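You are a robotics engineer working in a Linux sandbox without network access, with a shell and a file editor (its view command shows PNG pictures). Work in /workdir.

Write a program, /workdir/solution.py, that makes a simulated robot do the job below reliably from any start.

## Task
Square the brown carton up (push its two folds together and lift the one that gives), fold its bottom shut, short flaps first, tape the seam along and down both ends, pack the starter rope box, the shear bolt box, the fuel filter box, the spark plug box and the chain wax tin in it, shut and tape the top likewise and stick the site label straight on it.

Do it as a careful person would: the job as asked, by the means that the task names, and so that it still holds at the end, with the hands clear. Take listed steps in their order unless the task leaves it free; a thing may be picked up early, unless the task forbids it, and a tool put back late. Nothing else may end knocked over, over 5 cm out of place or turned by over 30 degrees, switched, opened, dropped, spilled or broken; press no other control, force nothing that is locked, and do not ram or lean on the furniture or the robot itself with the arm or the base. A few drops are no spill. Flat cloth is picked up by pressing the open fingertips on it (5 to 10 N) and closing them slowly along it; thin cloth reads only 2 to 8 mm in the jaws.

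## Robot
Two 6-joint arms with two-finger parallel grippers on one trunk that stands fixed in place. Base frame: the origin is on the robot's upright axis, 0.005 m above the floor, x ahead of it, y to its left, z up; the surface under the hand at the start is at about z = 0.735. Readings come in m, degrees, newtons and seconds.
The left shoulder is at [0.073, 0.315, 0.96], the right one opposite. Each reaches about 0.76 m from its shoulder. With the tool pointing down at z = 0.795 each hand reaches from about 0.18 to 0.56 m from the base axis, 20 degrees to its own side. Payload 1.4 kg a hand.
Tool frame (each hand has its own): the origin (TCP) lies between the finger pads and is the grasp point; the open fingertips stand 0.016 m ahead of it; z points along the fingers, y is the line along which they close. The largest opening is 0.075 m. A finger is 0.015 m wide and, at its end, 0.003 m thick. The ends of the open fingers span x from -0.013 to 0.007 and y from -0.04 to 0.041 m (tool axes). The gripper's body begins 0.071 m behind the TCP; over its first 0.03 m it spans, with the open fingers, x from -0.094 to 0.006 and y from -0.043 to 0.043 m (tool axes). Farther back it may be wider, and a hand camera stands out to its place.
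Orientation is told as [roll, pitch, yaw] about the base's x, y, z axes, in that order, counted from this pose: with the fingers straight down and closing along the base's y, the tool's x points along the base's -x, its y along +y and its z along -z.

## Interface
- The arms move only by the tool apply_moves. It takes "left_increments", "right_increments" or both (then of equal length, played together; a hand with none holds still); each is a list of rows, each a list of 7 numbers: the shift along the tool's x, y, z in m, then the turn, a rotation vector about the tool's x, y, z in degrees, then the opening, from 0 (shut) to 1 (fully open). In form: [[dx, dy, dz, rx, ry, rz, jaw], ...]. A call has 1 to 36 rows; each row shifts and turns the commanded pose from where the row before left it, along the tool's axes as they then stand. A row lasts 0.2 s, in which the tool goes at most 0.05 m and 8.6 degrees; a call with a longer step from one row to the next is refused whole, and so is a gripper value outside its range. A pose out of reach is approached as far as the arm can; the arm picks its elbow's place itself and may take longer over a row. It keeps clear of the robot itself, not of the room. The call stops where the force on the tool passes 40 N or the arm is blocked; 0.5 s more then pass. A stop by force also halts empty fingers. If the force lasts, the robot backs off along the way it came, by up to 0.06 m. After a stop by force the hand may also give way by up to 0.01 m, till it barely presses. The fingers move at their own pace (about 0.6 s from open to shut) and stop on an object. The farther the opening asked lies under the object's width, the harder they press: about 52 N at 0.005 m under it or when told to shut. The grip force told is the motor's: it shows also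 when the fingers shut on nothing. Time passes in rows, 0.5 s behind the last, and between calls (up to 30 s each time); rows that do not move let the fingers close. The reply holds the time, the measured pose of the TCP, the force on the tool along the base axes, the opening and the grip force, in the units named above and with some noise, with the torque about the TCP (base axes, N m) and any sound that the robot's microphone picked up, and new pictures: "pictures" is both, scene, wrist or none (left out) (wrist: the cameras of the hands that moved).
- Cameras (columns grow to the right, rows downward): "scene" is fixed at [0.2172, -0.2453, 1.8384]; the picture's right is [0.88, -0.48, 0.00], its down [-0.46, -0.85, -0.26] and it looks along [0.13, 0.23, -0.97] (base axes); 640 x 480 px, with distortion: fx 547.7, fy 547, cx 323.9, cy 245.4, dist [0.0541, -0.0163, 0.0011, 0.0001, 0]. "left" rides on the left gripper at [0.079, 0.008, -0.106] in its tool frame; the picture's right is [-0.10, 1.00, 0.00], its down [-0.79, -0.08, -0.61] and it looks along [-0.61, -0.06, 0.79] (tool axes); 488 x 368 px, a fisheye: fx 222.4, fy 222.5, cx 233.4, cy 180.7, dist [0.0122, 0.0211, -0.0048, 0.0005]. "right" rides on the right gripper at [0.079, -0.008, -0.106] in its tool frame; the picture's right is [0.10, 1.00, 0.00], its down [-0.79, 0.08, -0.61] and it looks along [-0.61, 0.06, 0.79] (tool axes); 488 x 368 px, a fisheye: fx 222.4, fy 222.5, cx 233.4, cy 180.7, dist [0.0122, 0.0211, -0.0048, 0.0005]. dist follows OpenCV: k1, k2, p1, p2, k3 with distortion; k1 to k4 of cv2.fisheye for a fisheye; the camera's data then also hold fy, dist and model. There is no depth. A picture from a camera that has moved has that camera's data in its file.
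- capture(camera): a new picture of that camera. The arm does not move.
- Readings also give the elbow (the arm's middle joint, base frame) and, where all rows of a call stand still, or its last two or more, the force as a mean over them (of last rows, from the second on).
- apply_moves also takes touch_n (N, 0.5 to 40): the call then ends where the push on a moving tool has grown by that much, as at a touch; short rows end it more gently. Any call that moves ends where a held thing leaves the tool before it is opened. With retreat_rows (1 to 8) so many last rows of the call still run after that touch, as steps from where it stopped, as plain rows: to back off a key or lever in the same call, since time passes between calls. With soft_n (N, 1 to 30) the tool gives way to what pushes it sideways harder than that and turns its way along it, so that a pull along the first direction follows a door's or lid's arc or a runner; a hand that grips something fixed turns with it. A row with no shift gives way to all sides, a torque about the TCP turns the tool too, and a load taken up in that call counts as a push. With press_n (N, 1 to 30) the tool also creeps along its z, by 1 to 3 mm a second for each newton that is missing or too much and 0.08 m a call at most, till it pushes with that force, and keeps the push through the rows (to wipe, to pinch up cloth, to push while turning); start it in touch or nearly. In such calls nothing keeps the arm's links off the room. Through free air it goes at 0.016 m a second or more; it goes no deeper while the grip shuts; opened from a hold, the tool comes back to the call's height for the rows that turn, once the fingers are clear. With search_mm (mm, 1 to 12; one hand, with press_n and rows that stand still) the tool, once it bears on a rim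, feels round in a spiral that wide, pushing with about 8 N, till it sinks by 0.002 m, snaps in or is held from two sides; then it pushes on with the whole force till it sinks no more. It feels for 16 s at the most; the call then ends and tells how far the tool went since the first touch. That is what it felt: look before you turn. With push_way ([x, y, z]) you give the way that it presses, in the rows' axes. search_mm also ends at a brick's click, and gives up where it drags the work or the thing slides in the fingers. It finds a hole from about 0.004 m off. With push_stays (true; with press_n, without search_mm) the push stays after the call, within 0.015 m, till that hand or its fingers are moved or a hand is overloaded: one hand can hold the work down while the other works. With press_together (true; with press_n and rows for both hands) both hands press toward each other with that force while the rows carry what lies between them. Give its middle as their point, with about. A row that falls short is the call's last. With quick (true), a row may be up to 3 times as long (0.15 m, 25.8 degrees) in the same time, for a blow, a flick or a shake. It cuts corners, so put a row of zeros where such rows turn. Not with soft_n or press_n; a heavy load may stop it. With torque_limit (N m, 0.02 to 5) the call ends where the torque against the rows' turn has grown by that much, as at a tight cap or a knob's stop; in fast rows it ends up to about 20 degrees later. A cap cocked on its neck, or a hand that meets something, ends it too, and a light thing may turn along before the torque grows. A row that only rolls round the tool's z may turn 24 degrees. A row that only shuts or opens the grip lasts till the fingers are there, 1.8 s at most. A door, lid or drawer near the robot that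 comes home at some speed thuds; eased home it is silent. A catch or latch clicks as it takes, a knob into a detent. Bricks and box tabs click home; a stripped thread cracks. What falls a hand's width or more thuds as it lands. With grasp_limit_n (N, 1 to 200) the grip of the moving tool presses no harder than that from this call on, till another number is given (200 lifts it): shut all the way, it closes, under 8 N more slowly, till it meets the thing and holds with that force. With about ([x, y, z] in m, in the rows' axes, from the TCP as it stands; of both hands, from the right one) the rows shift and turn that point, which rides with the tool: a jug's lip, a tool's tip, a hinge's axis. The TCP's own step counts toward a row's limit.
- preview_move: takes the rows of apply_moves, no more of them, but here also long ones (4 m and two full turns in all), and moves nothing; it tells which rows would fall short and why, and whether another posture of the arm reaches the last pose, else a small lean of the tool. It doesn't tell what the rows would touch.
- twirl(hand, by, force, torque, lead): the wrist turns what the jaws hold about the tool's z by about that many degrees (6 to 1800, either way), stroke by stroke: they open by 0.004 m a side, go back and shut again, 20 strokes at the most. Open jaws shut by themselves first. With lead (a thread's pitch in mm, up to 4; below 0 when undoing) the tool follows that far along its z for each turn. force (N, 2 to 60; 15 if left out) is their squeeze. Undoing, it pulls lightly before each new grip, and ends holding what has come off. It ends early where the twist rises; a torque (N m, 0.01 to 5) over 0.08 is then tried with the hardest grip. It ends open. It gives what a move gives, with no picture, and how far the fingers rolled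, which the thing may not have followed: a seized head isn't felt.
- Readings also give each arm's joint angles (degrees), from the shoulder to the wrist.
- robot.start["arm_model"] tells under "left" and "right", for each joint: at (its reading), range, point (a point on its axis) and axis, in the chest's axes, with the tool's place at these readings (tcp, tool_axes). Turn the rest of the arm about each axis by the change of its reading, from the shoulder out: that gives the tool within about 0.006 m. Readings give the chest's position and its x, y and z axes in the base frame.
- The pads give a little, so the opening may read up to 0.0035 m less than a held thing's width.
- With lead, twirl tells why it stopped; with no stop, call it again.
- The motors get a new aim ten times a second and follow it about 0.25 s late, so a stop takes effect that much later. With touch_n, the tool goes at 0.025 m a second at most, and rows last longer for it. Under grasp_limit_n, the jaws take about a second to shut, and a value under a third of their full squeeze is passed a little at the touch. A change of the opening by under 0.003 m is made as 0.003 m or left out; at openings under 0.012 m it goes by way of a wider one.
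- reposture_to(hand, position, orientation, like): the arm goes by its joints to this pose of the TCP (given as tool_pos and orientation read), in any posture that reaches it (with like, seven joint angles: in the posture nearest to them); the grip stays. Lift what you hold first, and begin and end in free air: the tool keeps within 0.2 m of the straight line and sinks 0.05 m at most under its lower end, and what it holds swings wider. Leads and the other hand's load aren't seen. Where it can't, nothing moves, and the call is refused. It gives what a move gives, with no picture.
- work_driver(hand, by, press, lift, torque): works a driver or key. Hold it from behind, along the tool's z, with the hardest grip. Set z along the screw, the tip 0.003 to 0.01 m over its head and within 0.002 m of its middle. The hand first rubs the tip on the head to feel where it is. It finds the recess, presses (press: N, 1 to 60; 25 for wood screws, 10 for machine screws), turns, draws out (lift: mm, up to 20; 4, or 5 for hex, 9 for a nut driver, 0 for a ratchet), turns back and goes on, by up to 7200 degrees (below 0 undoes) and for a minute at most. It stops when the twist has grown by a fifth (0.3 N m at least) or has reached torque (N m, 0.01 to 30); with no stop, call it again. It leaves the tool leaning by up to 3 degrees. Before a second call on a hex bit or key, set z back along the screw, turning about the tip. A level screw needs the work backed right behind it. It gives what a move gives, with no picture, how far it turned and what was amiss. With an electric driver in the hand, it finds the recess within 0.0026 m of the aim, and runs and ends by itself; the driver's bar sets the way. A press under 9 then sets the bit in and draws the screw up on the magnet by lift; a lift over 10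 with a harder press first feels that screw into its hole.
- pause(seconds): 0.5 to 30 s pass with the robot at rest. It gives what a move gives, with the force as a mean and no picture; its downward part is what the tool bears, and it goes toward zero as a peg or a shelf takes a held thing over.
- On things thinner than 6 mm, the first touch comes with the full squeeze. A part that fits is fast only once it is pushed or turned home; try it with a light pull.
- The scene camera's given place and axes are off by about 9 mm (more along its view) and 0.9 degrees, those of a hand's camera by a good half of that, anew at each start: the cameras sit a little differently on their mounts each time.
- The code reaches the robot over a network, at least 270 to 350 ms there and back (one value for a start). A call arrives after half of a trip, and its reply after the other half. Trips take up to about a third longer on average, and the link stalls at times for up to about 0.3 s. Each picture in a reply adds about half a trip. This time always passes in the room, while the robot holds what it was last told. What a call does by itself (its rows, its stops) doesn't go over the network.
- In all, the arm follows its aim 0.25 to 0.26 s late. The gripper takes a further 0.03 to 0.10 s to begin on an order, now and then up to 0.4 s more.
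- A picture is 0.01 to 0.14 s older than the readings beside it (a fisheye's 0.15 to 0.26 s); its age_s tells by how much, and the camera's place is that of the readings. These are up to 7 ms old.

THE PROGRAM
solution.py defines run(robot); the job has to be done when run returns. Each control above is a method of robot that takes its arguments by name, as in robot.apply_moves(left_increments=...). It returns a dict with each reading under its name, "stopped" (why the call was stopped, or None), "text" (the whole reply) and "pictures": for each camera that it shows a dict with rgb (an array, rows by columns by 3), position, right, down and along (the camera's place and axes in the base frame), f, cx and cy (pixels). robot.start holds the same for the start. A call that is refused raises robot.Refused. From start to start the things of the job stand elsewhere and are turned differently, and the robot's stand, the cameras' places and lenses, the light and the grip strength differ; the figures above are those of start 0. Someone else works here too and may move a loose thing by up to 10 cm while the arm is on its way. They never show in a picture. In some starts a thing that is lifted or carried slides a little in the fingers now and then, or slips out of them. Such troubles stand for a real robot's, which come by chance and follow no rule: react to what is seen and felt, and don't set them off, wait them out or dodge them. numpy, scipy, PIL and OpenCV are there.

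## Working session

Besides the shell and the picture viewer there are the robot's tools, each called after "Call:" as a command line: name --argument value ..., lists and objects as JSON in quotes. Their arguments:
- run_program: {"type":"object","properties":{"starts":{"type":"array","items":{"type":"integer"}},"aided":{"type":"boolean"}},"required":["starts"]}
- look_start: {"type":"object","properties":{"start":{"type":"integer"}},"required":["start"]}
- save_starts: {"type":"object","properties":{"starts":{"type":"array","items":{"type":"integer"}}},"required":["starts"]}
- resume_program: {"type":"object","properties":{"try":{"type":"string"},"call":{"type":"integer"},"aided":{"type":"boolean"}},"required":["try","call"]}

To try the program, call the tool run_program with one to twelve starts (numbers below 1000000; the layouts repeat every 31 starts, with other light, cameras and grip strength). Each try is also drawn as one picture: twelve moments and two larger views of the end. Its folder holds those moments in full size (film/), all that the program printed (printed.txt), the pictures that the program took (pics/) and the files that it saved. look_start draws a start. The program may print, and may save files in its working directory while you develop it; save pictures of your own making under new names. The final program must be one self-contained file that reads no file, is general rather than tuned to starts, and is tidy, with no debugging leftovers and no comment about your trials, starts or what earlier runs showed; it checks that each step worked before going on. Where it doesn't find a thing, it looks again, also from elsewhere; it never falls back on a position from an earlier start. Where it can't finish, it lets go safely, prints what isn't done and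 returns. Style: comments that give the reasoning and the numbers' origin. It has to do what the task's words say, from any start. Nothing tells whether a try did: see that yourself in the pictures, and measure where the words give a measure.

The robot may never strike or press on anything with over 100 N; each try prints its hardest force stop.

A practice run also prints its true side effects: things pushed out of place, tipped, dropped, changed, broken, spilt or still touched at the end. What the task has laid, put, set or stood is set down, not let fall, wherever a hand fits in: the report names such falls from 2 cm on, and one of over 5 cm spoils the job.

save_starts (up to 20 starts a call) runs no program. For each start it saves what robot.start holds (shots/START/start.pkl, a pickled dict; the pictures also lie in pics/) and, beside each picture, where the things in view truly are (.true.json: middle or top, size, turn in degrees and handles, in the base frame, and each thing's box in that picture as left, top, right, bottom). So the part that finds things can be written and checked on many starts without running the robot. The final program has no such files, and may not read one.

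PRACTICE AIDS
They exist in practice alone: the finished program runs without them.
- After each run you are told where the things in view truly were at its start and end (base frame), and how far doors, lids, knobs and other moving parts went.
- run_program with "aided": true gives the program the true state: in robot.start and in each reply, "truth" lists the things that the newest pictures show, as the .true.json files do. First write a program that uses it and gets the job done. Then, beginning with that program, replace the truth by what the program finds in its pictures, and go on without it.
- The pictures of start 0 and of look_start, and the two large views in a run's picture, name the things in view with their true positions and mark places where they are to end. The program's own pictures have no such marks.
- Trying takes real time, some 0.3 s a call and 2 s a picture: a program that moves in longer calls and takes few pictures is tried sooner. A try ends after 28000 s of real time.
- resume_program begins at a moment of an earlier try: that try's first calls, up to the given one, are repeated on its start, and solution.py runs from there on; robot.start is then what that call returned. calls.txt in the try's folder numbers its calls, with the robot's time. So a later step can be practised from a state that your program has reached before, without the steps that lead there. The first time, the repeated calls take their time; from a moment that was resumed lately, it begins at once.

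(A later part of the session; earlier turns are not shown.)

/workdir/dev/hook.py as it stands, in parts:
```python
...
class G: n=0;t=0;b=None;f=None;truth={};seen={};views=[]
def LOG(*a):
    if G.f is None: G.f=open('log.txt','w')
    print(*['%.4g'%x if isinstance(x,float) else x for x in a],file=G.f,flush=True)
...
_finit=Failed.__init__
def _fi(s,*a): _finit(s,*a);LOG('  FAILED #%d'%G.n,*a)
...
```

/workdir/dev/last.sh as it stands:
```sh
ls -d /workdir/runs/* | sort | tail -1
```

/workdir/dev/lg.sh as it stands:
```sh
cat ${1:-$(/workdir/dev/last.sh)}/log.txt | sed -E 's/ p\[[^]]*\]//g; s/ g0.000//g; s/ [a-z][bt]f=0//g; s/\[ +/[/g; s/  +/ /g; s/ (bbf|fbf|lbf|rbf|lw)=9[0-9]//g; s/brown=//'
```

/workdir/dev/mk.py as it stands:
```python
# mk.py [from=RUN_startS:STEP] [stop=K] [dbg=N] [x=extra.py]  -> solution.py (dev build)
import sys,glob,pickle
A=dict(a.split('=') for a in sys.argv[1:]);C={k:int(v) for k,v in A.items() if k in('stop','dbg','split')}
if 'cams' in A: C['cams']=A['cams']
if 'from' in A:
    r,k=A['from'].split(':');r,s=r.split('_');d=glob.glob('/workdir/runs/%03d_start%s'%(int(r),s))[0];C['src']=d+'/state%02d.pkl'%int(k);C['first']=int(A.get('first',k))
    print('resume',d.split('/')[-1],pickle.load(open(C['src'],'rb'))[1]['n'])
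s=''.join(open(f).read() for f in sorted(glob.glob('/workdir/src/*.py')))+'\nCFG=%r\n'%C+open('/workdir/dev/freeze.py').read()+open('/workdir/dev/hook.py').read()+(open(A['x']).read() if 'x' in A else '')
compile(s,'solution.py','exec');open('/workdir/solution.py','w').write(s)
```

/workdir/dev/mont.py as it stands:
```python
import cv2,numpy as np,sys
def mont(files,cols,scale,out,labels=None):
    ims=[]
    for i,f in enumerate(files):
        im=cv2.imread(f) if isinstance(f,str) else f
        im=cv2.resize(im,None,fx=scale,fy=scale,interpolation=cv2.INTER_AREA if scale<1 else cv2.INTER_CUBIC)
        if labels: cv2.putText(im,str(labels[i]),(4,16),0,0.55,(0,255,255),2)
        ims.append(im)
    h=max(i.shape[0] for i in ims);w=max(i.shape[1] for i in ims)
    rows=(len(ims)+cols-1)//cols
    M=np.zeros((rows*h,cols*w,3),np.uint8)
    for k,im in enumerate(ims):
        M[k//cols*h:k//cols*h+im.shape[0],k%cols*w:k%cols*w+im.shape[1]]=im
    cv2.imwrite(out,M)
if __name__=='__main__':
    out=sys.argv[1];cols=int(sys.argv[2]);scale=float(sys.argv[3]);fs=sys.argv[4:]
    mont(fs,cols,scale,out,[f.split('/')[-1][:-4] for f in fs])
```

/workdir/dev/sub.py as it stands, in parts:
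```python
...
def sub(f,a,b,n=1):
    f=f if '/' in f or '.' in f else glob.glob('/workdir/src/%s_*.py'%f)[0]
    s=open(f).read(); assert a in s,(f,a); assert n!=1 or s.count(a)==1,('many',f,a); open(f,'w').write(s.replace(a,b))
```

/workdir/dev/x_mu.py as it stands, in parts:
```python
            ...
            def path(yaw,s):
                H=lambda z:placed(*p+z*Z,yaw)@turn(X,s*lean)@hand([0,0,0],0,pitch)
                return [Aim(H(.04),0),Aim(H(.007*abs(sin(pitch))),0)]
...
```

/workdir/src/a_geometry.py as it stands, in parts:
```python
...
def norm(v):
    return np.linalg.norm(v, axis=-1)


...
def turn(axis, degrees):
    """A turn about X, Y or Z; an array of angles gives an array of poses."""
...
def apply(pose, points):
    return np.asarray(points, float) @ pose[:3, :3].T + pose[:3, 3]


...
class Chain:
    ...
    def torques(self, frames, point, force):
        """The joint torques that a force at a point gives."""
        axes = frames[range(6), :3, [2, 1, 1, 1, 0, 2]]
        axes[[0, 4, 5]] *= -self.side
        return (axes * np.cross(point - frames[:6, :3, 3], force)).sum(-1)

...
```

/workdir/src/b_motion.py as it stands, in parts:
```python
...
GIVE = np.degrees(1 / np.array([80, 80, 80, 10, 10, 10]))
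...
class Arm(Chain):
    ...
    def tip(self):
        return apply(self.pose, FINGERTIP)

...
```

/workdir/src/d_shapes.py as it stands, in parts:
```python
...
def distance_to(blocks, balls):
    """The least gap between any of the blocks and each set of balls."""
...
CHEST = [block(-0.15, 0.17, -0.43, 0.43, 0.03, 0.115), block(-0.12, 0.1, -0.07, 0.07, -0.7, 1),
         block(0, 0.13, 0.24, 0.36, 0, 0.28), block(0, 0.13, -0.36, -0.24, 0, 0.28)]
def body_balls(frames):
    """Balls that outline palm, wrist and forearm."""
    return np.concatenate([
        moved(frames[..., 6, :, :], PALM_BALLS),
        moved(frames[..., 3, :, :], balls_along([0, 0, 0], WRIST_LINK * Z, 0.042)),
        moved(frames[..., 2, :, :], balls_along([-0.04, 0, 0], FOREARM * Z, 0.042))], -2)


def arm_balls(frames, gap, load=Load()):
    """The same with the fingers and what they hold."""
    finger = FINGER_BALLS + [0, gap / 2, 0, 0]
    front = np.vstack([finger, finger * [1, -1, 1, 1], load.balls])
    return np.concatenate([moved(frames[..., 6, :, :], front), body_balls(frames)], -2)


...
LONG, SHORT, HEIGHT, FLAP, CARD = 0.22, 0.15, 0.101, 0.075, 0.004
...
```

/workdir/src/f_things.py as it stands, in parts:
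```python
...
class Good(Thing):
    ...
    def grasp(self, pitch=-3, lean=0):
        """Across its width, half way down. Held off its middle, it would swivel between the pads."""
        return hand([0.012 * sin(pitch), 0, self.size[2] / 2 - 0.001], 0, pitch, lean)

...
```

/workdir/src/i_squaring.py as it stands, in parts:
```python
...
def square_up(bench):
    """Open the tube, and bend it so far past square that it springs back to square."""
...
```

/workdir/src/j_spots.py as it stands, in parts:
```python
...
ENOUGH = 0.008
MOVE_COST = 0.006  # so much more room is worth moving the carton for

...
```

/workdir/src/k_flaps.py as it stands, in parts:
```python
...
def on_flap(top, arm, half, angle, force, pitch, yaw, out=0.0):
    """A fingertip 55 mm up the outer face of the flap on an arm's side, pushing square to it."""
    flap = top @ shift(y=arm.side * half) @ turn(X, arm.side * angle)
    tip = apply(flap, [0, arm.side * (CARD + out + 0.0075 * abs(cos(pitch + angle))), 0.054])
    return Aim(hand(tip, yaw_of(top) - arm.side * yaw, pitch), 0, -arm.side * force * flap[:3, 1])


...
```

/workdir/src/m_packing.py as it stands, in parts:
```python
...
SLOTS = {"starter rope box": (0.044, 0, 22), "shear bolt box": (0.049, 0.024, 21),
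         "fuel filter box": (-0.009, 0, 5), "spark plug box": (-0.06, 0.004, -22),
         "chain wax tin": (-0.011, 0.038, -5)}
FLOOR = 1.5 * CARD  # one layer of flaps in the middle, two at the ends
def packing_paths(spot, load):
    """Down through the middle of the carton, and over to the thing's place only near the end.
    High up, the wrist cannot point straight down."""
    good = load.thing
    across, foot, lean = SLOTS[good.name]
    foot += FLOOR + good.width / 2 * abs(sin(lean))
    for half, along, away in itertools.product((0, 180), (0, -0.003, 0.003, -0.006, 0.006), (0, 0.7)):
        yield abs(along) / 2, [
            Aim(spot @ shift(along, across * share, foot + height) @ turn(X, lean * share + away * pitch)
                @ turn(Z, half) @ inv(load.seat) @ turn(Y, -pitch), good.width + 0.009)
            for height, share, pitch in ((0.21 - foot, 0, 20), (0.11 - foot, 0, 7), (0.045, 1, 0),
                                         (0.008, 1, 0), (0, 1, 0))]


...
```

```bash
cd /workdir; cat dev/hook.py dev/freeze.py; cat dev/env.py dev/dry.py dev/sub.py
```

```text
# ======== dev hook
np.set_printoptions(precision=3,suppress=True,linewidth=220)
class G: n=0;t=0;b=None;f=None;truth={};seen={};views=[]
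def LOG(*a):
    if G.f is None: G.f=open('log.txt','w')
    print(*['%.4g'%x if isinstance(x,float) else x for x in a],file=G.f,flush=True)
def TRUE():
    S=G.seen
    return ' '.join('%s=%d'%(''.join(w[0] for w in n.split()),t['now']) for n,t in sorted(S.items()) if 'now' in t and abs(t['now'])>2 and n not in('back wall','right wall'))+''.join(' %s=%s %d'%(n[:5],S[n]['centre'][:2],S[n]['yaw']) for n in ('brown carton',) if n in S)
def STATE(b,arms=None):
    return ' '.join('|%s e%s %.0fd F%s g%d'%(a.name[0],((apply(a.pose,a.aim.at)-apply(a.aim.pose,a.aim.at))*1e3).round().astype(int),norm(change_of(a.pose,a.aim.pose)[3:]),a.felt.round().astype(int),a.gap*1e3) for a in arms or b.arms)
def DBG(tag,level=1):
    b=G.b
    if level<=CFG.get('dbg',1):
        r=_call(b,'apply_moves',**{a.name+'_increments':[[0]*6+[float(a.aim.gap/OPENING)]] for a in b.arms},pictures=CFG.get('cams','both'))
        for a in b.arms:
            if a.name in r['pictures']: View(r['pictures'][a.name],a,b.arms)
    LOG('  >',tag,'#%d t=%.0f'%(G.n,G.t),STATE(b),TRUE())
_call0=Rig.call
def _call(s,control,**k):
    G.n+=1
    r=_call0(s,control,**k);G.t=r['t']
    G.seen={t['name'].replace('brown carton ',''):t for t in r.get('truth',[])};G.truth.update(G.seen)
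    odd={a:v for a,v in r.items() if not a.startswith(('left_','right_','chest','left joints','right joints','stopped ')) and a not in('t','text','truth','pictures','stops so far') and v}
    if 'scene' in (r.get('pictures') or {}): os.makedirs('views',exist_ok=True);pickle.dump(dict(r['pictures']['scene']),open('views/%03d_scene.pkl'%G.n,'wb'))
    if odd and list(odd)!=['heard'] or 'thud' in str(odd): LOG('  !! #%d'%G.n,odd,STATE(s))
    return r
Rig.call=_call
_move=Rig.move
def _mv(s,paths,speed=.12,rest=0,**k):
    n=CFG.get('split',0);L=max(map(len,paths.values()))
    if not n or speed>.2 or L<=n: return _move(s,paths,speed,rest,**k)
    h=''
    for i in range(0,L,n):
        r=_move(s,{a:p[i:i+n] or p[-1:] for a,p in paths.items()},speed,rest*(i+n>=L),**k);h+=r['heard'];DBG('%d/%d'%(min(i+n,L),L))
    return dict(r,heard=h)
Rig.move=_mv
_vinit=View.__init__
def _vi(s,*a):
    _vinit(s,*a);s.n=G.n;os.makedirs('views',exist_ok=True)
    pickle.dump(dict(s.__dict__,arm=s.arm.name,loads={a.name:tuple(x)[1:] for a,x in s.loads.items()},states={a.name:x for a,x in s.states.items()}),open('views/%03d_%s.pkl'%(G.n,s.arm.name),'wb'))
View.__init__=_vi
_acc=Thing.accept
def _ac(s,f):
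    old=s.pose;r=_acc(s,f)
    if G.n>18 or not r: LOG('  fit #%d'%G.n,s.name,'' if r else 'NO',f.values[:2],np.round(f.values[2:]).astype(int),'m%.2f %d'%(f.match,f.shown),'' if old is None else 'd%s'%np.round(np.r_[(f.values[:2]-old[:2,3])*1e3,wrap(f.values[2]-yaw_of(old))]).astype(int),TRUE() if s.name=='carton' else '')
    return r
Thing.accept=_ac
_finit=Failed.__init__
def _fi(s,*a): _finit(s,*a);LOG('  FAILED #%d'%G.n,*a)
Failed.__init__=_fi
def run(robot):
    import traceback
    first=0;src=CFG.get('src')
    if src:
        class R0: start=pickle.load(open('/workdir/shots/0/start.pkl','rb'))
        b=Bench(R0);b.robot=robot;m=thaw(b,src);G.n=m['n'];first=CFG['first'];G.truth=m.get('truth',{})
    else: b=Bench(robot)
    G.b=b
    try:
        for k,(name,step,*ar) in enumerate(STEPS):
            if k<first: continue
            freeze(b,'state%02d.pkl'%k,n=G.n,truth=G.truth)
            if k>=CFG.get('stop',99): break
            LOG('== %d %s #%d t=%.0f cpu=%.0f'%(k,name,G.n,G.t,time.process_time()));persist(step,b,*ar)
        else: freeze(b,'state%02d.pkl'%(k+1),n=G.n,truth=G.truth)
        if 'extra' in globals(): extra(b);freeze(b,'state99.pkl',n=G.n,truth=G.truth)
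        LOG('== END #%d t=%.0f'%(G.n,G.t))
    except Exception as e:
        LOG(traceback.format_exc() if not isinstance(e,Failed) else ' <- '.join('%s:%d'%(x.name,x.lineno) for x in traceback.extract_tb(e.__traceback__)[::-1]));freeze(b,'fail.pkl',n=G.n,truth=G.truth);print('FAIL',e)
        CFG['dbg']=9;DBG('fail')
def peek(b,arm,P,ways):
    for yaw,pitch,d in ways:
        aim=Aim(hand(P,yaw,pitch)@turn(Y,-20)@shift(z=-d)@turn(Y,20)@shift(*FINGERTIP-arm.mount[:3,3]),0)
        if room(arm,[aim],b.obstacles()+b.other_arm(arm))>.005: b.travel({arm:aim});b.look([arm]);LOG('peek',G.n,yaw,pitch,d);return
    LOG('no peek')
def INSIDE(b):
    c=G.truth['brown carton'];F=placed(*c['centre'][:2],0,c['yaw'])@shift(y=-.077);F=F@turn(Z,180*(F[0,1]<0));z=.96-b.left.shoulder[2,3]
    return ' '.join('%s%s y%d t%s;'%(g.name.split()[1],(apply(inv(F),np.array(t['centre'])-z*Z)*1e3).round().astype(int),wrap(t['yaw']-c['yaw'],180),t.get('tilt','')) for g in b.goods for t in [G.seen.get(g.name)] if t and norm(np.array(t['centre'][:2])-F[:2,3])<.13)
import pickle,io,time,os,glob
def _pack(x,b):
    if isinstance(x,Thing): return ('@thing',b.things.index(x))
    if isinstance(x,Arm): return ('@arm',b.arms.index(x))
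    if isinstance(x,(Aim,Load)): return ('@'+type(x).__name__,tuple(_pack(y,b) if isinstance(y,Thing) else y for y in x))
    if isinstance(x,list): return [_pack(y,b) for y in x]
    return x
def _unpack(x,b):
    if isinstance(x,list): return [_unpack(y,b) for y in x]
    if isinstance(x,tuple) and len(x)==2 and isinstance(x[0],str) and x[0][0]=='@':
        return b.things[x[1]] if x[0]=='@thing' else b.arms[x[1]] if x[0]=='@arm' else Aim(*x[1]) if x[0]=='@Aim' else Load(b.gun if x[1][0] else None,*x[1]) if len(x[1])==5 else Load(_unpack(x[1][0],b),*x[1][1:])
    return x
def freeze(b,f,**more):
    pickle.dump(([{k:_pack(v,b) for k,v in o.__dict__.items() if k!='robot' and not callable(v)} for o in [b]+b.arms+b.things],more),open(f,'wb'))
def thaw(b,f):
    S,more=pickle.load(open(f,'rb'))
    for o,d in zip([b]+b.arms+b.things,S): o.__dict__.update({k:_unpack(v,b) for k,v in d.items() if k not in('faces','boxes','colour','middle','weight','centre') and (isinstance(o,Carton) or k!='yaws')})
    return more
# exec'd by offline scripts: loads src + helpers
import sys,glob,pickle,time,os,json
sys.path.insert(0,'/workdir/dev')
for _f in sorted(glob.glob('/workdir/src/*.py')): exec(compile(open(_f).read(),_f,'exec'))
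from tr import truth,start
from mont import mont
np.set_printoptions(precision=3,suppress=True,linewidth=200)
def load_survey(s,cal=True):
    d=glob.glob('/workdir/runs/042_start%d'%s)[0];st,A=pickle.load(open(d+'/survey.pkl','rb'));arms={}
    for n,a in A.items():
        arms[n]=Arm(n,start(s));arms[n].__dict__.update({k:x for k,x in a.items() if k!='shoulder'})
    views=[]
    for x in st:
        v=View.__new__(View);v.__dict__.update(x);v.arm=arms[x['arm']];v.states={arms[n]:q for n,q in x['states'].items()};v.loads={};views.append(v)
    arms=list(arms.values())
    if cal:
        for a,(z,m,sh,cl) in zip(arms,pickle.load(open(d+'/cal.pkl','rb'))): a.zero_error=z;a.mount=m;a.shoulder=shift(*sh-.74*Z);a.cloud=cl-.74*Z
    for v in views: v.place()
    for a in arms: a.grey=balance([v for v in views if v.arm is a])
    return views,arms,d
def drawpoly(im,v,P,col,k=1,closed=True):
    P=np.asarray(P,float);Q=np.vstack([np.linspace(a,b,8) for a,b in zip(P,np.roll(P,-1,0))]);uv=v.pixels(apply(inv(v.pose),Q))
    cv2.polylines(im,[np.int32(((uv+.5)*k-.5)*16)],True,col,1,cv2.LINE_AA,4)
def big(v,k): return cv2.resize(v.rgb[...,::-1],None,fx=k,fy=k,interpolation=cv2.INTER_CUBIC)

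def outline(im,v,faces,col=(255,0,255)):
    cv2.drawContours(im,cv2.findContours(silhouette(v,faces),cv2.RETR_LIST,cv2.CHAIN_APPROX_NONE)[0],-1,col,1)
class FakeRobot:
    class Refused(Exception): pass
    def __init__(s,n): s.start=start(n)
def replay_survey(s):
    views,arms,d=load_survey(s,False);b=Bench(FakeRobot(s));b.left,b.right=b.arms=arms;it=iter(views)
    for v in views:v.maps={}
    b.swing=lambda *a,**k:None;b.look=lambda *a:[next(it),next(it)]
    b.survey();del b.swing,b.look;return b,views
def fake_bench(s):
    f='/workdir/dev/benches/%d.pkl'%s
    if os.path.exists(f):
        b=Bench(FakeRobot(s));thaw(b,f);return b
    b=Bench(FakeRobot(s));T=truth(s);z0=[t for t in T.values() if 'box' in t['name']][0]['foot_top_z'][0]
    for a in b.arms: a.shoulder=Chain(a.side,z0).shoulder;a.aim=Aim(a.links(SURVEY[-1])[-1],0);a.gap=0
    I=T['brown carton inside'];b.carton.pose=placed(*I['top'][:2],0,I['yaw'])@shift(.075,.045)
    for t in b.things[2:]:
        n=[k for k in T if k.endswith(t.name)]
        if n: t.pose=placed(*T[n[0]]['centre'][:2],t.height,T[n[0]]['yaw']+90*(t is b.label))
    return b
exec(open('/workdir/dev/freeze.py').read())
def LOG(*a): pass
def DBG(*a): pass
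def STATE(*a): return ""
CFG={}
def dry(b,verbose=False):
    "make a bench run without a robot: moves succeed at once, things are where expected"
    global gauge,fit
    b.rows=0
    for t in b.loose:
        if t.arm is None: t.arm=b.right if t is b.gun or t.round else b.left
    def call(control,**k):
        b.rows+=max([len(v) for n,v in k.items() if n.endswith('increments')]+[0])+4;G.n+=1
        for a in b.arms:
            q=a.joints_for(shift(*.02*unit(a.aim.force)*(norm(a.aim.force)>18))@a.aim.pose)[0];a.read_joints=q-a.zero_error-a.strain(q,a.aim)[1]
            if a.aim.gap>0 or not a.load.blocks: a.gap=a.aim.gap
            if 'grasp_limit_n' in k and a.name+'_increments' in k and a.aim.gap==0:
                t=min([t for t in b.things if t.pose is not None],key=lambda t:distance_to(t.blocks(),np.r_[a.tip,0][None]));a.gap=getattr(t,'width',.003)
        return {'stopped':None,'heard':'rip rip rip snap'}
    b.call=call;b.look=lambda *a:[None]
    Thing.refit=lambda *a,**k:True;Thing.best_fit=lambda *a:Fit(0,1,1,1);gauge=lambda *a:None;fit=lambda *a:Fit(np.zeros(3),1,999,0)
    return b
def load_views(run,*ns,state=None):
    d=glob.glob('/workdir/runs/%03d_start%s'%tuple(map(int,run.split('_'))))[0];b=Bench(FakeRobot(0));thaw(b,d+'/'+state+'.pkl' if state else sorted(glob.glob(d+'/state*.pkl'))[-1]);arms={a.name:a for a in b.arms};out=[]
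    for n in ns:
        for f in sorted(glob.glob(d+'/views/%03d_[lr]*.pkl'%n)):
            x=pickle.load(open(f,'rb'));v=View.__new__(View);v.__dict__.update(x);v.arm=arms[x['arm']];v.states={arms[k]:q for k,q in x['states'].items()};v.loads={arms[k]:Load(None,*q) for k,q in x.get('loads',{}).items()};v.place();out.append(v)
    return b,out
def topview(b,extra=(),k=330):
    im=np.full((int(.95*k),int(1.6*k),3),40,np.uint8)
    def px(P): P=np.asarray(P);return np.int32(np.c_[(.85-P[:,1])*k,(.95-P[:,0])*k])
    def hull(bl): return cv2.convexHull(px(apply(bl[0],np.array(list(itertools.product((-1,1),repeat=3)))*bl[1])))
    if b.table is not None: cv2.fillPoly(im,[px(apply(b.table,TABLE_TOP[0]))],(110,110,110))
    C=dict(white=(230,230,230),card=(100,150,190),gun=(60,60,220),blue=(255,80,0),red=(0,0,255),green=(0,200,0),yellow=(0,230,230),orange=(0,130,255))
    for t in b.things:
        for bl in t.blocks(): cv2.fillPoly(im,[hull(bl)],C[t.colour])
    for bl in list(extra)+CHEST: cv2.polylines(im,[hull(bl)],True,(255,0,255),1)
    return im
def state(run,k):
    d=glob.glob('/workdir/runs/%03d_start%s'%tuple(map(int,run.split('_'))))[0];b=Bench(FakeRobot(0));thaw(b,d+('/state%02d.pkl'%k if k!='f' else '/fail.pkl'));return b
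def watch(b):
    "dry bench that prints the least distance between the arms in two-handed moves"
    m=b.move
    def mv(paths,speed=.12,**k):
        if speed<.2 and max(map(len,paths.values()))>1:
            P={a:paths.get(a,[a.aim]) for a in b.arms};n=max(map(len,P.values()));d=[]
            for i in range(n):
                l,r=(P[a][min(i,len(P[a])-1)] for a in b.arms);A,B=(arm_balls(a.links(a.joints_for(x.pose)[0]),x.gap or 0,a.load) for a,x in zip(b.arms,(l,r)))
                d.append((norm(A[:,None,:3]-B[:,:3])-A[:,3:]-B[:,3]).min())
            if min(d)<.005: print('   arms apart',np.round(np.array(d)*1e3).astype(int))
        return m(paths,speed,**k)
    b.move=mv;return b
def TRUE(*a): return ""
class G: n=0;seen={};truth={}
def INSIDE(*a): return ""
def apart(b,l,r,ld=Load(),who=False):
    A,B=(arm_balls(a.links(a.joints_for(x.pose)[0]),x.gap or 0,L) for a,x,L in zip(b.arms,(l,r),(Load(),ld)));D=norm(A[:,None,:3]-B[:,:3])-A[:,3:]-B[:,3]
    i,j=np.unravel_index(D.argmin(),D.shape)
    return (int(D.min()*1e3),A[i,3],B[j,3]) if who else int(D.min()*1e3)
# dry.py BENCH|RUN_START:K [last]  : dry run of STEPS
exec(open('/workdir/dev/env.py').read())
import traceback
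V=os.environ.get('V')
def LOG(*a):
    if V or a[0].strip() in('park','regrasp','slide'): print('     ',*a)
for src in sys.argv[1].split(','):
    k0=int(src.split(':')[1]) if ':' in src else 1
    b=watch(dry(state(src.split(':')[0],k0) if ':' in src else fake_bench(int(src))));out=[];print('#',src);G.n=0
    for k,(n,f,*a) in list(enumerate(STEPS))[k0:int(sys.argv[2]) if len(sys.argv)>2 else 99]:
        t=time.time();p=b.carton.pose
        try: f(b,*a)
        except Failed as e:
            print('FAIL',k,n,e,' <- '.join('%s:%d'%(x.name,x.lineno) for x in traceback.extract_tb(e.__traceback__)[:0:-1]));freeze(b,'/tmp/dryfail.pkl');cv2.imwrite('/workdir/v/a.png',topview(b));break
        out.append('%d:%.0fs'%(k,time.time()-t)+('' if np.allclose(p,b.carton.pose) else '(%.2f %.2f %d)'%(*b.carton.pose[:2,3],yaw_of(b.carton.pose))))
        if V: print(out[-1])
    print(' '.join(out),'calls',G.n,'secs',b.rows//5,flush=True)
import glob
def sub(f,a,b,n=1):
    f=f if '/' in f or '.' in f else glob.glob('/workdir/src/%s_*.py'%f)[0]
    s=open(f).read(); assert a in s,(f,a); assert n!=1 or s.count(a)==1,('many',f,a); open(f,'w').write(s.replace(a,b))
```

```bash
cd /workdir; cat > /tmp/p1.py <<'EOF'
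import sys;sys.path.insert(0,'/workdir/dev')
from sub import sub
sub('a','''        axes = frames[range(6), :3, [2, 1, 1, 1, 0, 2]]
        axes[[0, 4, 5]] *= -self.side
        return (axes * np.cross(point - frames[:6, :3, 3], force)).sum(-1)''',
'''        axes = (frames[..., :6, :3, :3] @ self.axes[..., None])[..., 0]
        return (axes * np.cross(point - frames[..., :6, :3, 3], force)).sum(-1)''')
sub('a','''        self.side = side
''','''        self.side = side
        self.axes = np.array([-side * Z, Y, Y, Y, -side * X, -side * Z])
''')
sub('g','''    gap = max(arm.gap if aim.gap is None else aim.gap for aim in path)
    return min(0.0015 * margin.min(), (body_balls(frames) @ [0, 0, 1, -1]).min() + 0.005,
               distance_to(blocks, arm_balls(frames, gap, load or arm.load)).min())''',
'''    gap = max(arm.gap if aim.gap is None else aim.gap for aim in path)
    spare = min(0.0015 * margin.min(), (body_balls(frames) @ [0, 0, 1, -1]).min() + 0.005,
                distance_to(blocks, arm_balls(frames, gap, load or arm.load)).min())
    # For a push the hand is sent farther than it gets, and the robot refuses that near its chest.
    sent = [at + GIVE * arm.torques(links, apply(aim.pose, aim.at), aim.force)
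            for at, links, aim in zip(q, frames, path) if spare > 0 and norm(aim.force) > 6]
    return min(spare, distance_to(CHEST, body_balls(arm.links(sent))).min()) if sent else spare''')
sub('i','''(107, 1, 3, 7), (120, 1, 2, 8), (137, 1, 1, 8), (137, 1, 1, 8), (120, 1, 0, 3), (100, 1, 0, 0)]''',
'''(107, 1, 3, 7), (120, 1, 2, 8), *[(145, 1, 1, 9)] * 12, (120, 1, 0, 3), (100, 1, 0, 0)]''')
sub('i','0.0022 * max(angle - 100, 0)','0.0024 * max(angle - 100, 0)')
sub('j','''    stages = [(0, 0.07, 0, 0.05), (0, 0, 0, 0.02), (0, 0, 0, 0), (0, 0, 11, 0),
              *((angle, 0.02, 11, 0) for angle in np.linspace(8, 72, 7)), (78, 0.002, 11, 0),
              (90, -0.001, 8, 0),''','''    stages = [(0, 0.07, 0, 0.05), (0, 0, 0, 0.02), (0, 0, 0, 0), (0, 0, 7, 0),
              *((angle, 0.02, 7, 0) for angle in np.linspace(8, 72, 7)), (78, 0.002, 7, 0),
              (90, -0.001, 6, 0),''')
sub('j','''                -arm.side * force * tip[:3, 1] + 0.5 * Z * (lift > 0))''',
'''                arm.side * force * (tip @ turn(Y, angle))[:3, :3] @ [0, -1, 0.007 * bare / wide] + 0.5 * Z * (lift > 0))''')
sub('k','''def on_flap(top, arm, half, angle, force, pitch, yaw, out=0.0):''','''def on_flap(top, arm, half, angle, force, pitch, yaw, out=0.0, aside=0.0):''')
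sub('k','''    tip = apply(flap, [0, arm.side * (CARD''','''    tip = apply(flap, [-arm.side * aside, arm.side * (CARD''')
sub('k','''LONG / 2, angle, force, pitch, yaw, out)''','''LONG / 2, angle, force, pitch, yaw, out, 0.008)''')
sub('z','''    if not bench.carton.stands:
        tip_over''','''    if not bench.carton.stands:
        if bench.carton.corner < SQUARE_ENOUGH:
            square_up(bench)
        tip_over''')
sub('i','carton.corner < 77','carton.corner < SQUARE_ENOUGH')
sub('i','''SLIDE = 0.085
''','''SLIDE = 0.085
SQUARE_ENOUGH = 77  # from here the short flaps push the walls square as they go down
''')
EOF
python3 /tmp/p1.py; ls runs | tail -5; sh dev/lg.sh runs/082_start2 | head -60
```

```text
082_start2
082_start20
082_start29
083_start2
084_start29
== 0 look round #0 t=0 cpu=0
== 1 square the carton up #18 t=48 cpu=8
 slide [-0. -0.025 -0. ]
 park fuel filter box
 fit #20 fuel filter box [0.431 0.368] [37] m1.00 330 d[-2 -2 -1] 
 take fuel filter box |l e[-4 0 -4] 1d F[0 1 0] g38
 down |l e[-2 -1 3] 0d F[0 0 2] g38
 fit #27 fuel filter box [0.266 0.706] [28] m1.00 322 d[1 4 0] 
 fit #29 carton [0.498 0.138] [-80 1 0 1 2 1] m0.87 1392 d[0 -1 0] [0.492, 0.213] -80
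 fit #31 carton [0.478 0.137] [-79 1 0 1 3 0] m0.95 1318 d[5 3 1] [0.471, 0.212] -79
 slide [0. 0. 0.]
 fit #33 carton [0.478 0.138] [-79 1 0 1 3 2] m0.87 979 d[0 1 0] [0.471, 0.212] -79
gave True 17 |l e[-1 0 -3] 0d F[-2 9 11] g0 |r e[-20 71 27] 15d F[0 -7 5] g70
 fit #43 carton [0.491 0.104] [-77 76 -1 1 2 2] m0.72 985 d[10 -17 1] lw=78 [0.493, 0.122] -78
 FAILED #43 the carton does not stay square
 fit #47 carton [0.49 0.104] [-77 77 1 1 0 2] m0.84 862 d[-1 0 0] lw=78 [0.493, 0.122] -78
 fit #51 carton [0.493 0.101] [-79 81 1 1 0 2] m0.85 839 d[4 -14 -2] lw=84 [0.497, 0.113] -79
== 2 stand it on end #51 t=146 cpu=15
 fit #53 carton [0.493 0.105] [-79 83 1 1 2 2] m0.61 983 d[1 4 0] lw=84 [0.497, 0.113] -79
 fit #57 carton [0.415 0.099] [-86 94 2 0 3 2] m0.81 1468 d[-25 -1 -8] [0.345, 0.091] -86
== 3 fold the bottom's short flaps #57 t=169 cpu=18
 spot [0.42 0.1 ] -78 0.015 
 fit #59 carton [0.414 0.1 ] [-87 95 1 -1 2 2] m0.56 738 d[-1 1 -1] [0.345, 0.091] -86
 fit #63 carton [0.414 0.084] [-80 84 0 -1 2 1] m0.59 1221 d[-3 -16 -1] lw=83 [0.343, 0.08] -80
 spot [0.414 0.084] -80 0.015 here
 fit #65 carton [0.414 0.084] [-80 83 0 -1 0 1] m0.92 1176 d[1 0 0] lw=83 [0.343, 0.08] -80
 folded |l e[0 1 48] 4d F[-7 4 22] g0 |r e[16 3 41] 6d F[-4 -4 10] g0 lw=9 [0.357, 0.116] -31
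 fit #69 carton NO [0.415 0.049] [-88 90 -2 90 -2 90] m0.24 1171 d[1 -35 -8] lw=41 [0.35, 0.063] -4
 fit #69 carton NO [0.415 0.049] [-88 90 -2 90 -2 90] m0.24 1171 d[1 -35 -8] lw=41 [0.35, 0.063] -4
 fit #71 carton NO [0.444 0.053] [-95 96 0 90 -1 90] m0.12 1416 d[29 -30 -15] lw=41 [0.35, 0.063] -4
 fit #71 carton NO [0.355 -0.083] [-71 74 1 90 0 79] m0.21 1262 d[-59 -167 8] lw=41 [0.35, 0.063] -4
 fit #73 carton NO [0.389 0.054] [-74 74 1 90 -1 90] m0.32 1611 d[-26 -29 6] lw=41 [0.35, 0.063] -4
 fit #73 carton NO [0.389 0.054] [-74 74 1 90 -1 90] m0.32 1611 d[-26 -29 6] lw=41 [0.35, 0.063] -4
 fit #89 carton NO [0.443 0.058] [-113 111 1 90 0 97] m0.23 2832 d[28 -26 -34] lw=41 [0.35, 0.063] -4
 fit #89 carton NO [0.443 0.058] [-113 111 1 90 0 97] m0.23 2832 d[28 -26 -34] lw=41 [0.35, 0.063] -4
 FAILED #89 the carton is nowhere to be seen
 spot [0.414 0.084] -79 0.015 here
 fit #93 carton NO [0.445 0.056] [-108 110 0 90 0 87] m0.18 1458 d[31 -28 -29] lw=41 [0.35, 0.063] -4
 fit #93 carton NO [0.445 0.056] [-108 110 0 90 0 87] m0.18 1458 d[31 -28 -29] lw=41 [0.35, 0.063] -4
 fit #93 carton NO [0.445 0.056] [-108 110 0 90 0 87] m0.18 1458 d[31 -28 -29] lw=41 [0.35, 0.063] -4
 fit #95 carton NO [0.454 0.05 ] [-103 101 0 90 -1 90] m0.15 1485 d[40 -33 -23] lw=41 [0.35, 0.063] -4
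 fit #95 carton NO [0.351 -0.052] [-71 74 1 91 0 80] m0.27 1227 d[-63 -136 9] lw=41 [0.35, 0.063] -4
 fit #97 carton NO [0.388 0.052] [-72 75 1 90 -1 90] m0.32 1554 d[-27 -31 8] lw=41 [0.35, 0.063] -4
 fit #97 carton NO [0.388 0.052] [-72 75 1 90 -1 90] m0.32 1554 d[-27 -31 8] lw=41 [0.35, 0.063] -4
 fit #113 carton NO [0.444 0.057] [-115 112 0 90 0 91] m0.26 2988 d[29 -26 -35] lw=41 [0.35, 0.063] -4
 fit #113 carton NO [0.444 0.057] [-115 112 0 90 0 91] m0.26 2988 d[29 -26 -35] lw=41 [0.35, 0.063] -4
 FAILED #113 the carton is nowhere to be seen
 spot [0.414 0.084] -79 0.015 here
 fit #117 carton NO [0.453 0.053] [-102 106 0 90 -1 90] m0.22 1330 d[39 -30 -22] lw=41 [0.35, 0.063] -4
 fit #117 carton NO [0.453 0.053] [-102 106 0 90 -1 90] m0.22 1330 d[39 -30 -22] lw=41 [0.35, 0.063] -4
 fit #117 carton NO [0.453 0.053] [-102 106 0 90 -1 90] m0.22 1330 d[39 -30 -22] lw=41 [0.35, 0.063] -4
 fit #119 carton NO [0.448 0.052] [-101 100 0 90 -1 90] m0.14 1481 d[34 -32 -21] lw=41 [0.35, 0.063] -4
 fit #119 carton NO [0.352 -0.074] [-72 68 1 91 0 88] m0.19 1214 d[-62 -158 8] lw=41 [0.35, 0.063] -4
 fit #121 carton NO [0.39 0.053] [-73 74 0 90 -1 90] m0.34 1498 d[-24 -30 7] lw=41 [0.35, 0.063] -4
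 fit #121 carton NO [0.39 0.053] [-73 74 0 90 -1 90] m0.34 1498 d[-24 -30 7] lw=41 [0.35, 0.063] -4
 fit #137 carton NO [0.443 0.058] [-115 112 0 90 0 95] m0.23 2882 d[29 -26 -35] lw=41 [0.35, 0.063] -4
 fit #137 carton NO [0.443 0.058] [-115 112 0 90 0 95] m0.23 2882 d[29 -26 -35] lw=41 [0.35, 0.063] -4
 FAILED #137 the carton is nowhere to be seen
 spot [0.414 0.084] -79 0.015 here
 fit #141 carton NO [0.448 0.055] [-107 109 0 90 1 86] m0.19 1525 d[34 -28 -27] lw=41 [0.35, 0.063] -4
```

```bash
cd /workdir; python3 - <<'EOF'
import sys;sys.path.insert(0,'/workdir/dev')
from sub import sub
sub('k','out, 0.008)','out, 0.01)')
sub('j','MOVE_COST = 0.006','MOVE_COST = 0.01')
sub('m','''"fuel filter box": (-0.009, 0, 5), "spark plug box": (-0.06, 0.004, -22),
         "chain wax tin": (-0.011, 0.038, -5)}''','''"fuel filter box": (-0.051, 0, -22), "spark plug box": (-0.007, 0, 5),
         "chain wax tin": (-0.015, 0.038, -5)}''')
sub('m','good.width + 0.009','good.width + 0.007')
sub('f','self.size[2] / 2 - 0.001','self.size[2] / 2 + 0.002')
sub('/workdir/dev/hook.py','''def _fi(s,*a): _finit(s,*a);LOG('  FAILED #%d'%G.n,*a)''','''def _fi(s,*a):
    _finit(s,*a);LOG('  FAILED #%d'%G.n,*a);G.lost=getattr(G,'lost',0)+('nowhere' in a[0])
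    if G.lost>1: raise KeyError('lost')''')
sub('/workdir/dev/hook.py','not isinstance(e,Failed)','not isinstance(e,Failed) and getattr(G,"lost",0)<2')
EOF
cat > dev/ls.sh <<'EOF'
# short logs of all starts of a run (default newest): only troubles and carton fits after a change
r=${1:-$(ls /workdir/runs | tail -1 | cut -c1-3)}
for d in /workdir/runs/${r}_start${2:-*}; do echo "#### $(basename $d)"; sh /workdir/dev/lg.sh $d | grep -vE ' m(0\.[5-9].|1\.00) [0-9]+ d\[-?[0-4] -?[0-4] -?[0-2]\]' | grep -vE '^ (take|down|slide \[-?0\. -?0\. -?0\.\]|>)|here$' | sed -E 's/^(== [0-9]+) [^#]*(#[0-9]+).*/\1 \2/; s/ \[0\.[0-9]+, -?0\.[0-9]+\] -?[0-9]+$//; s/ (box|carton)//' | uniq | cut -c1-230; done
EOF
python3 dev/mk.py stop=4 dbg=0
```

```text
(no output)
```

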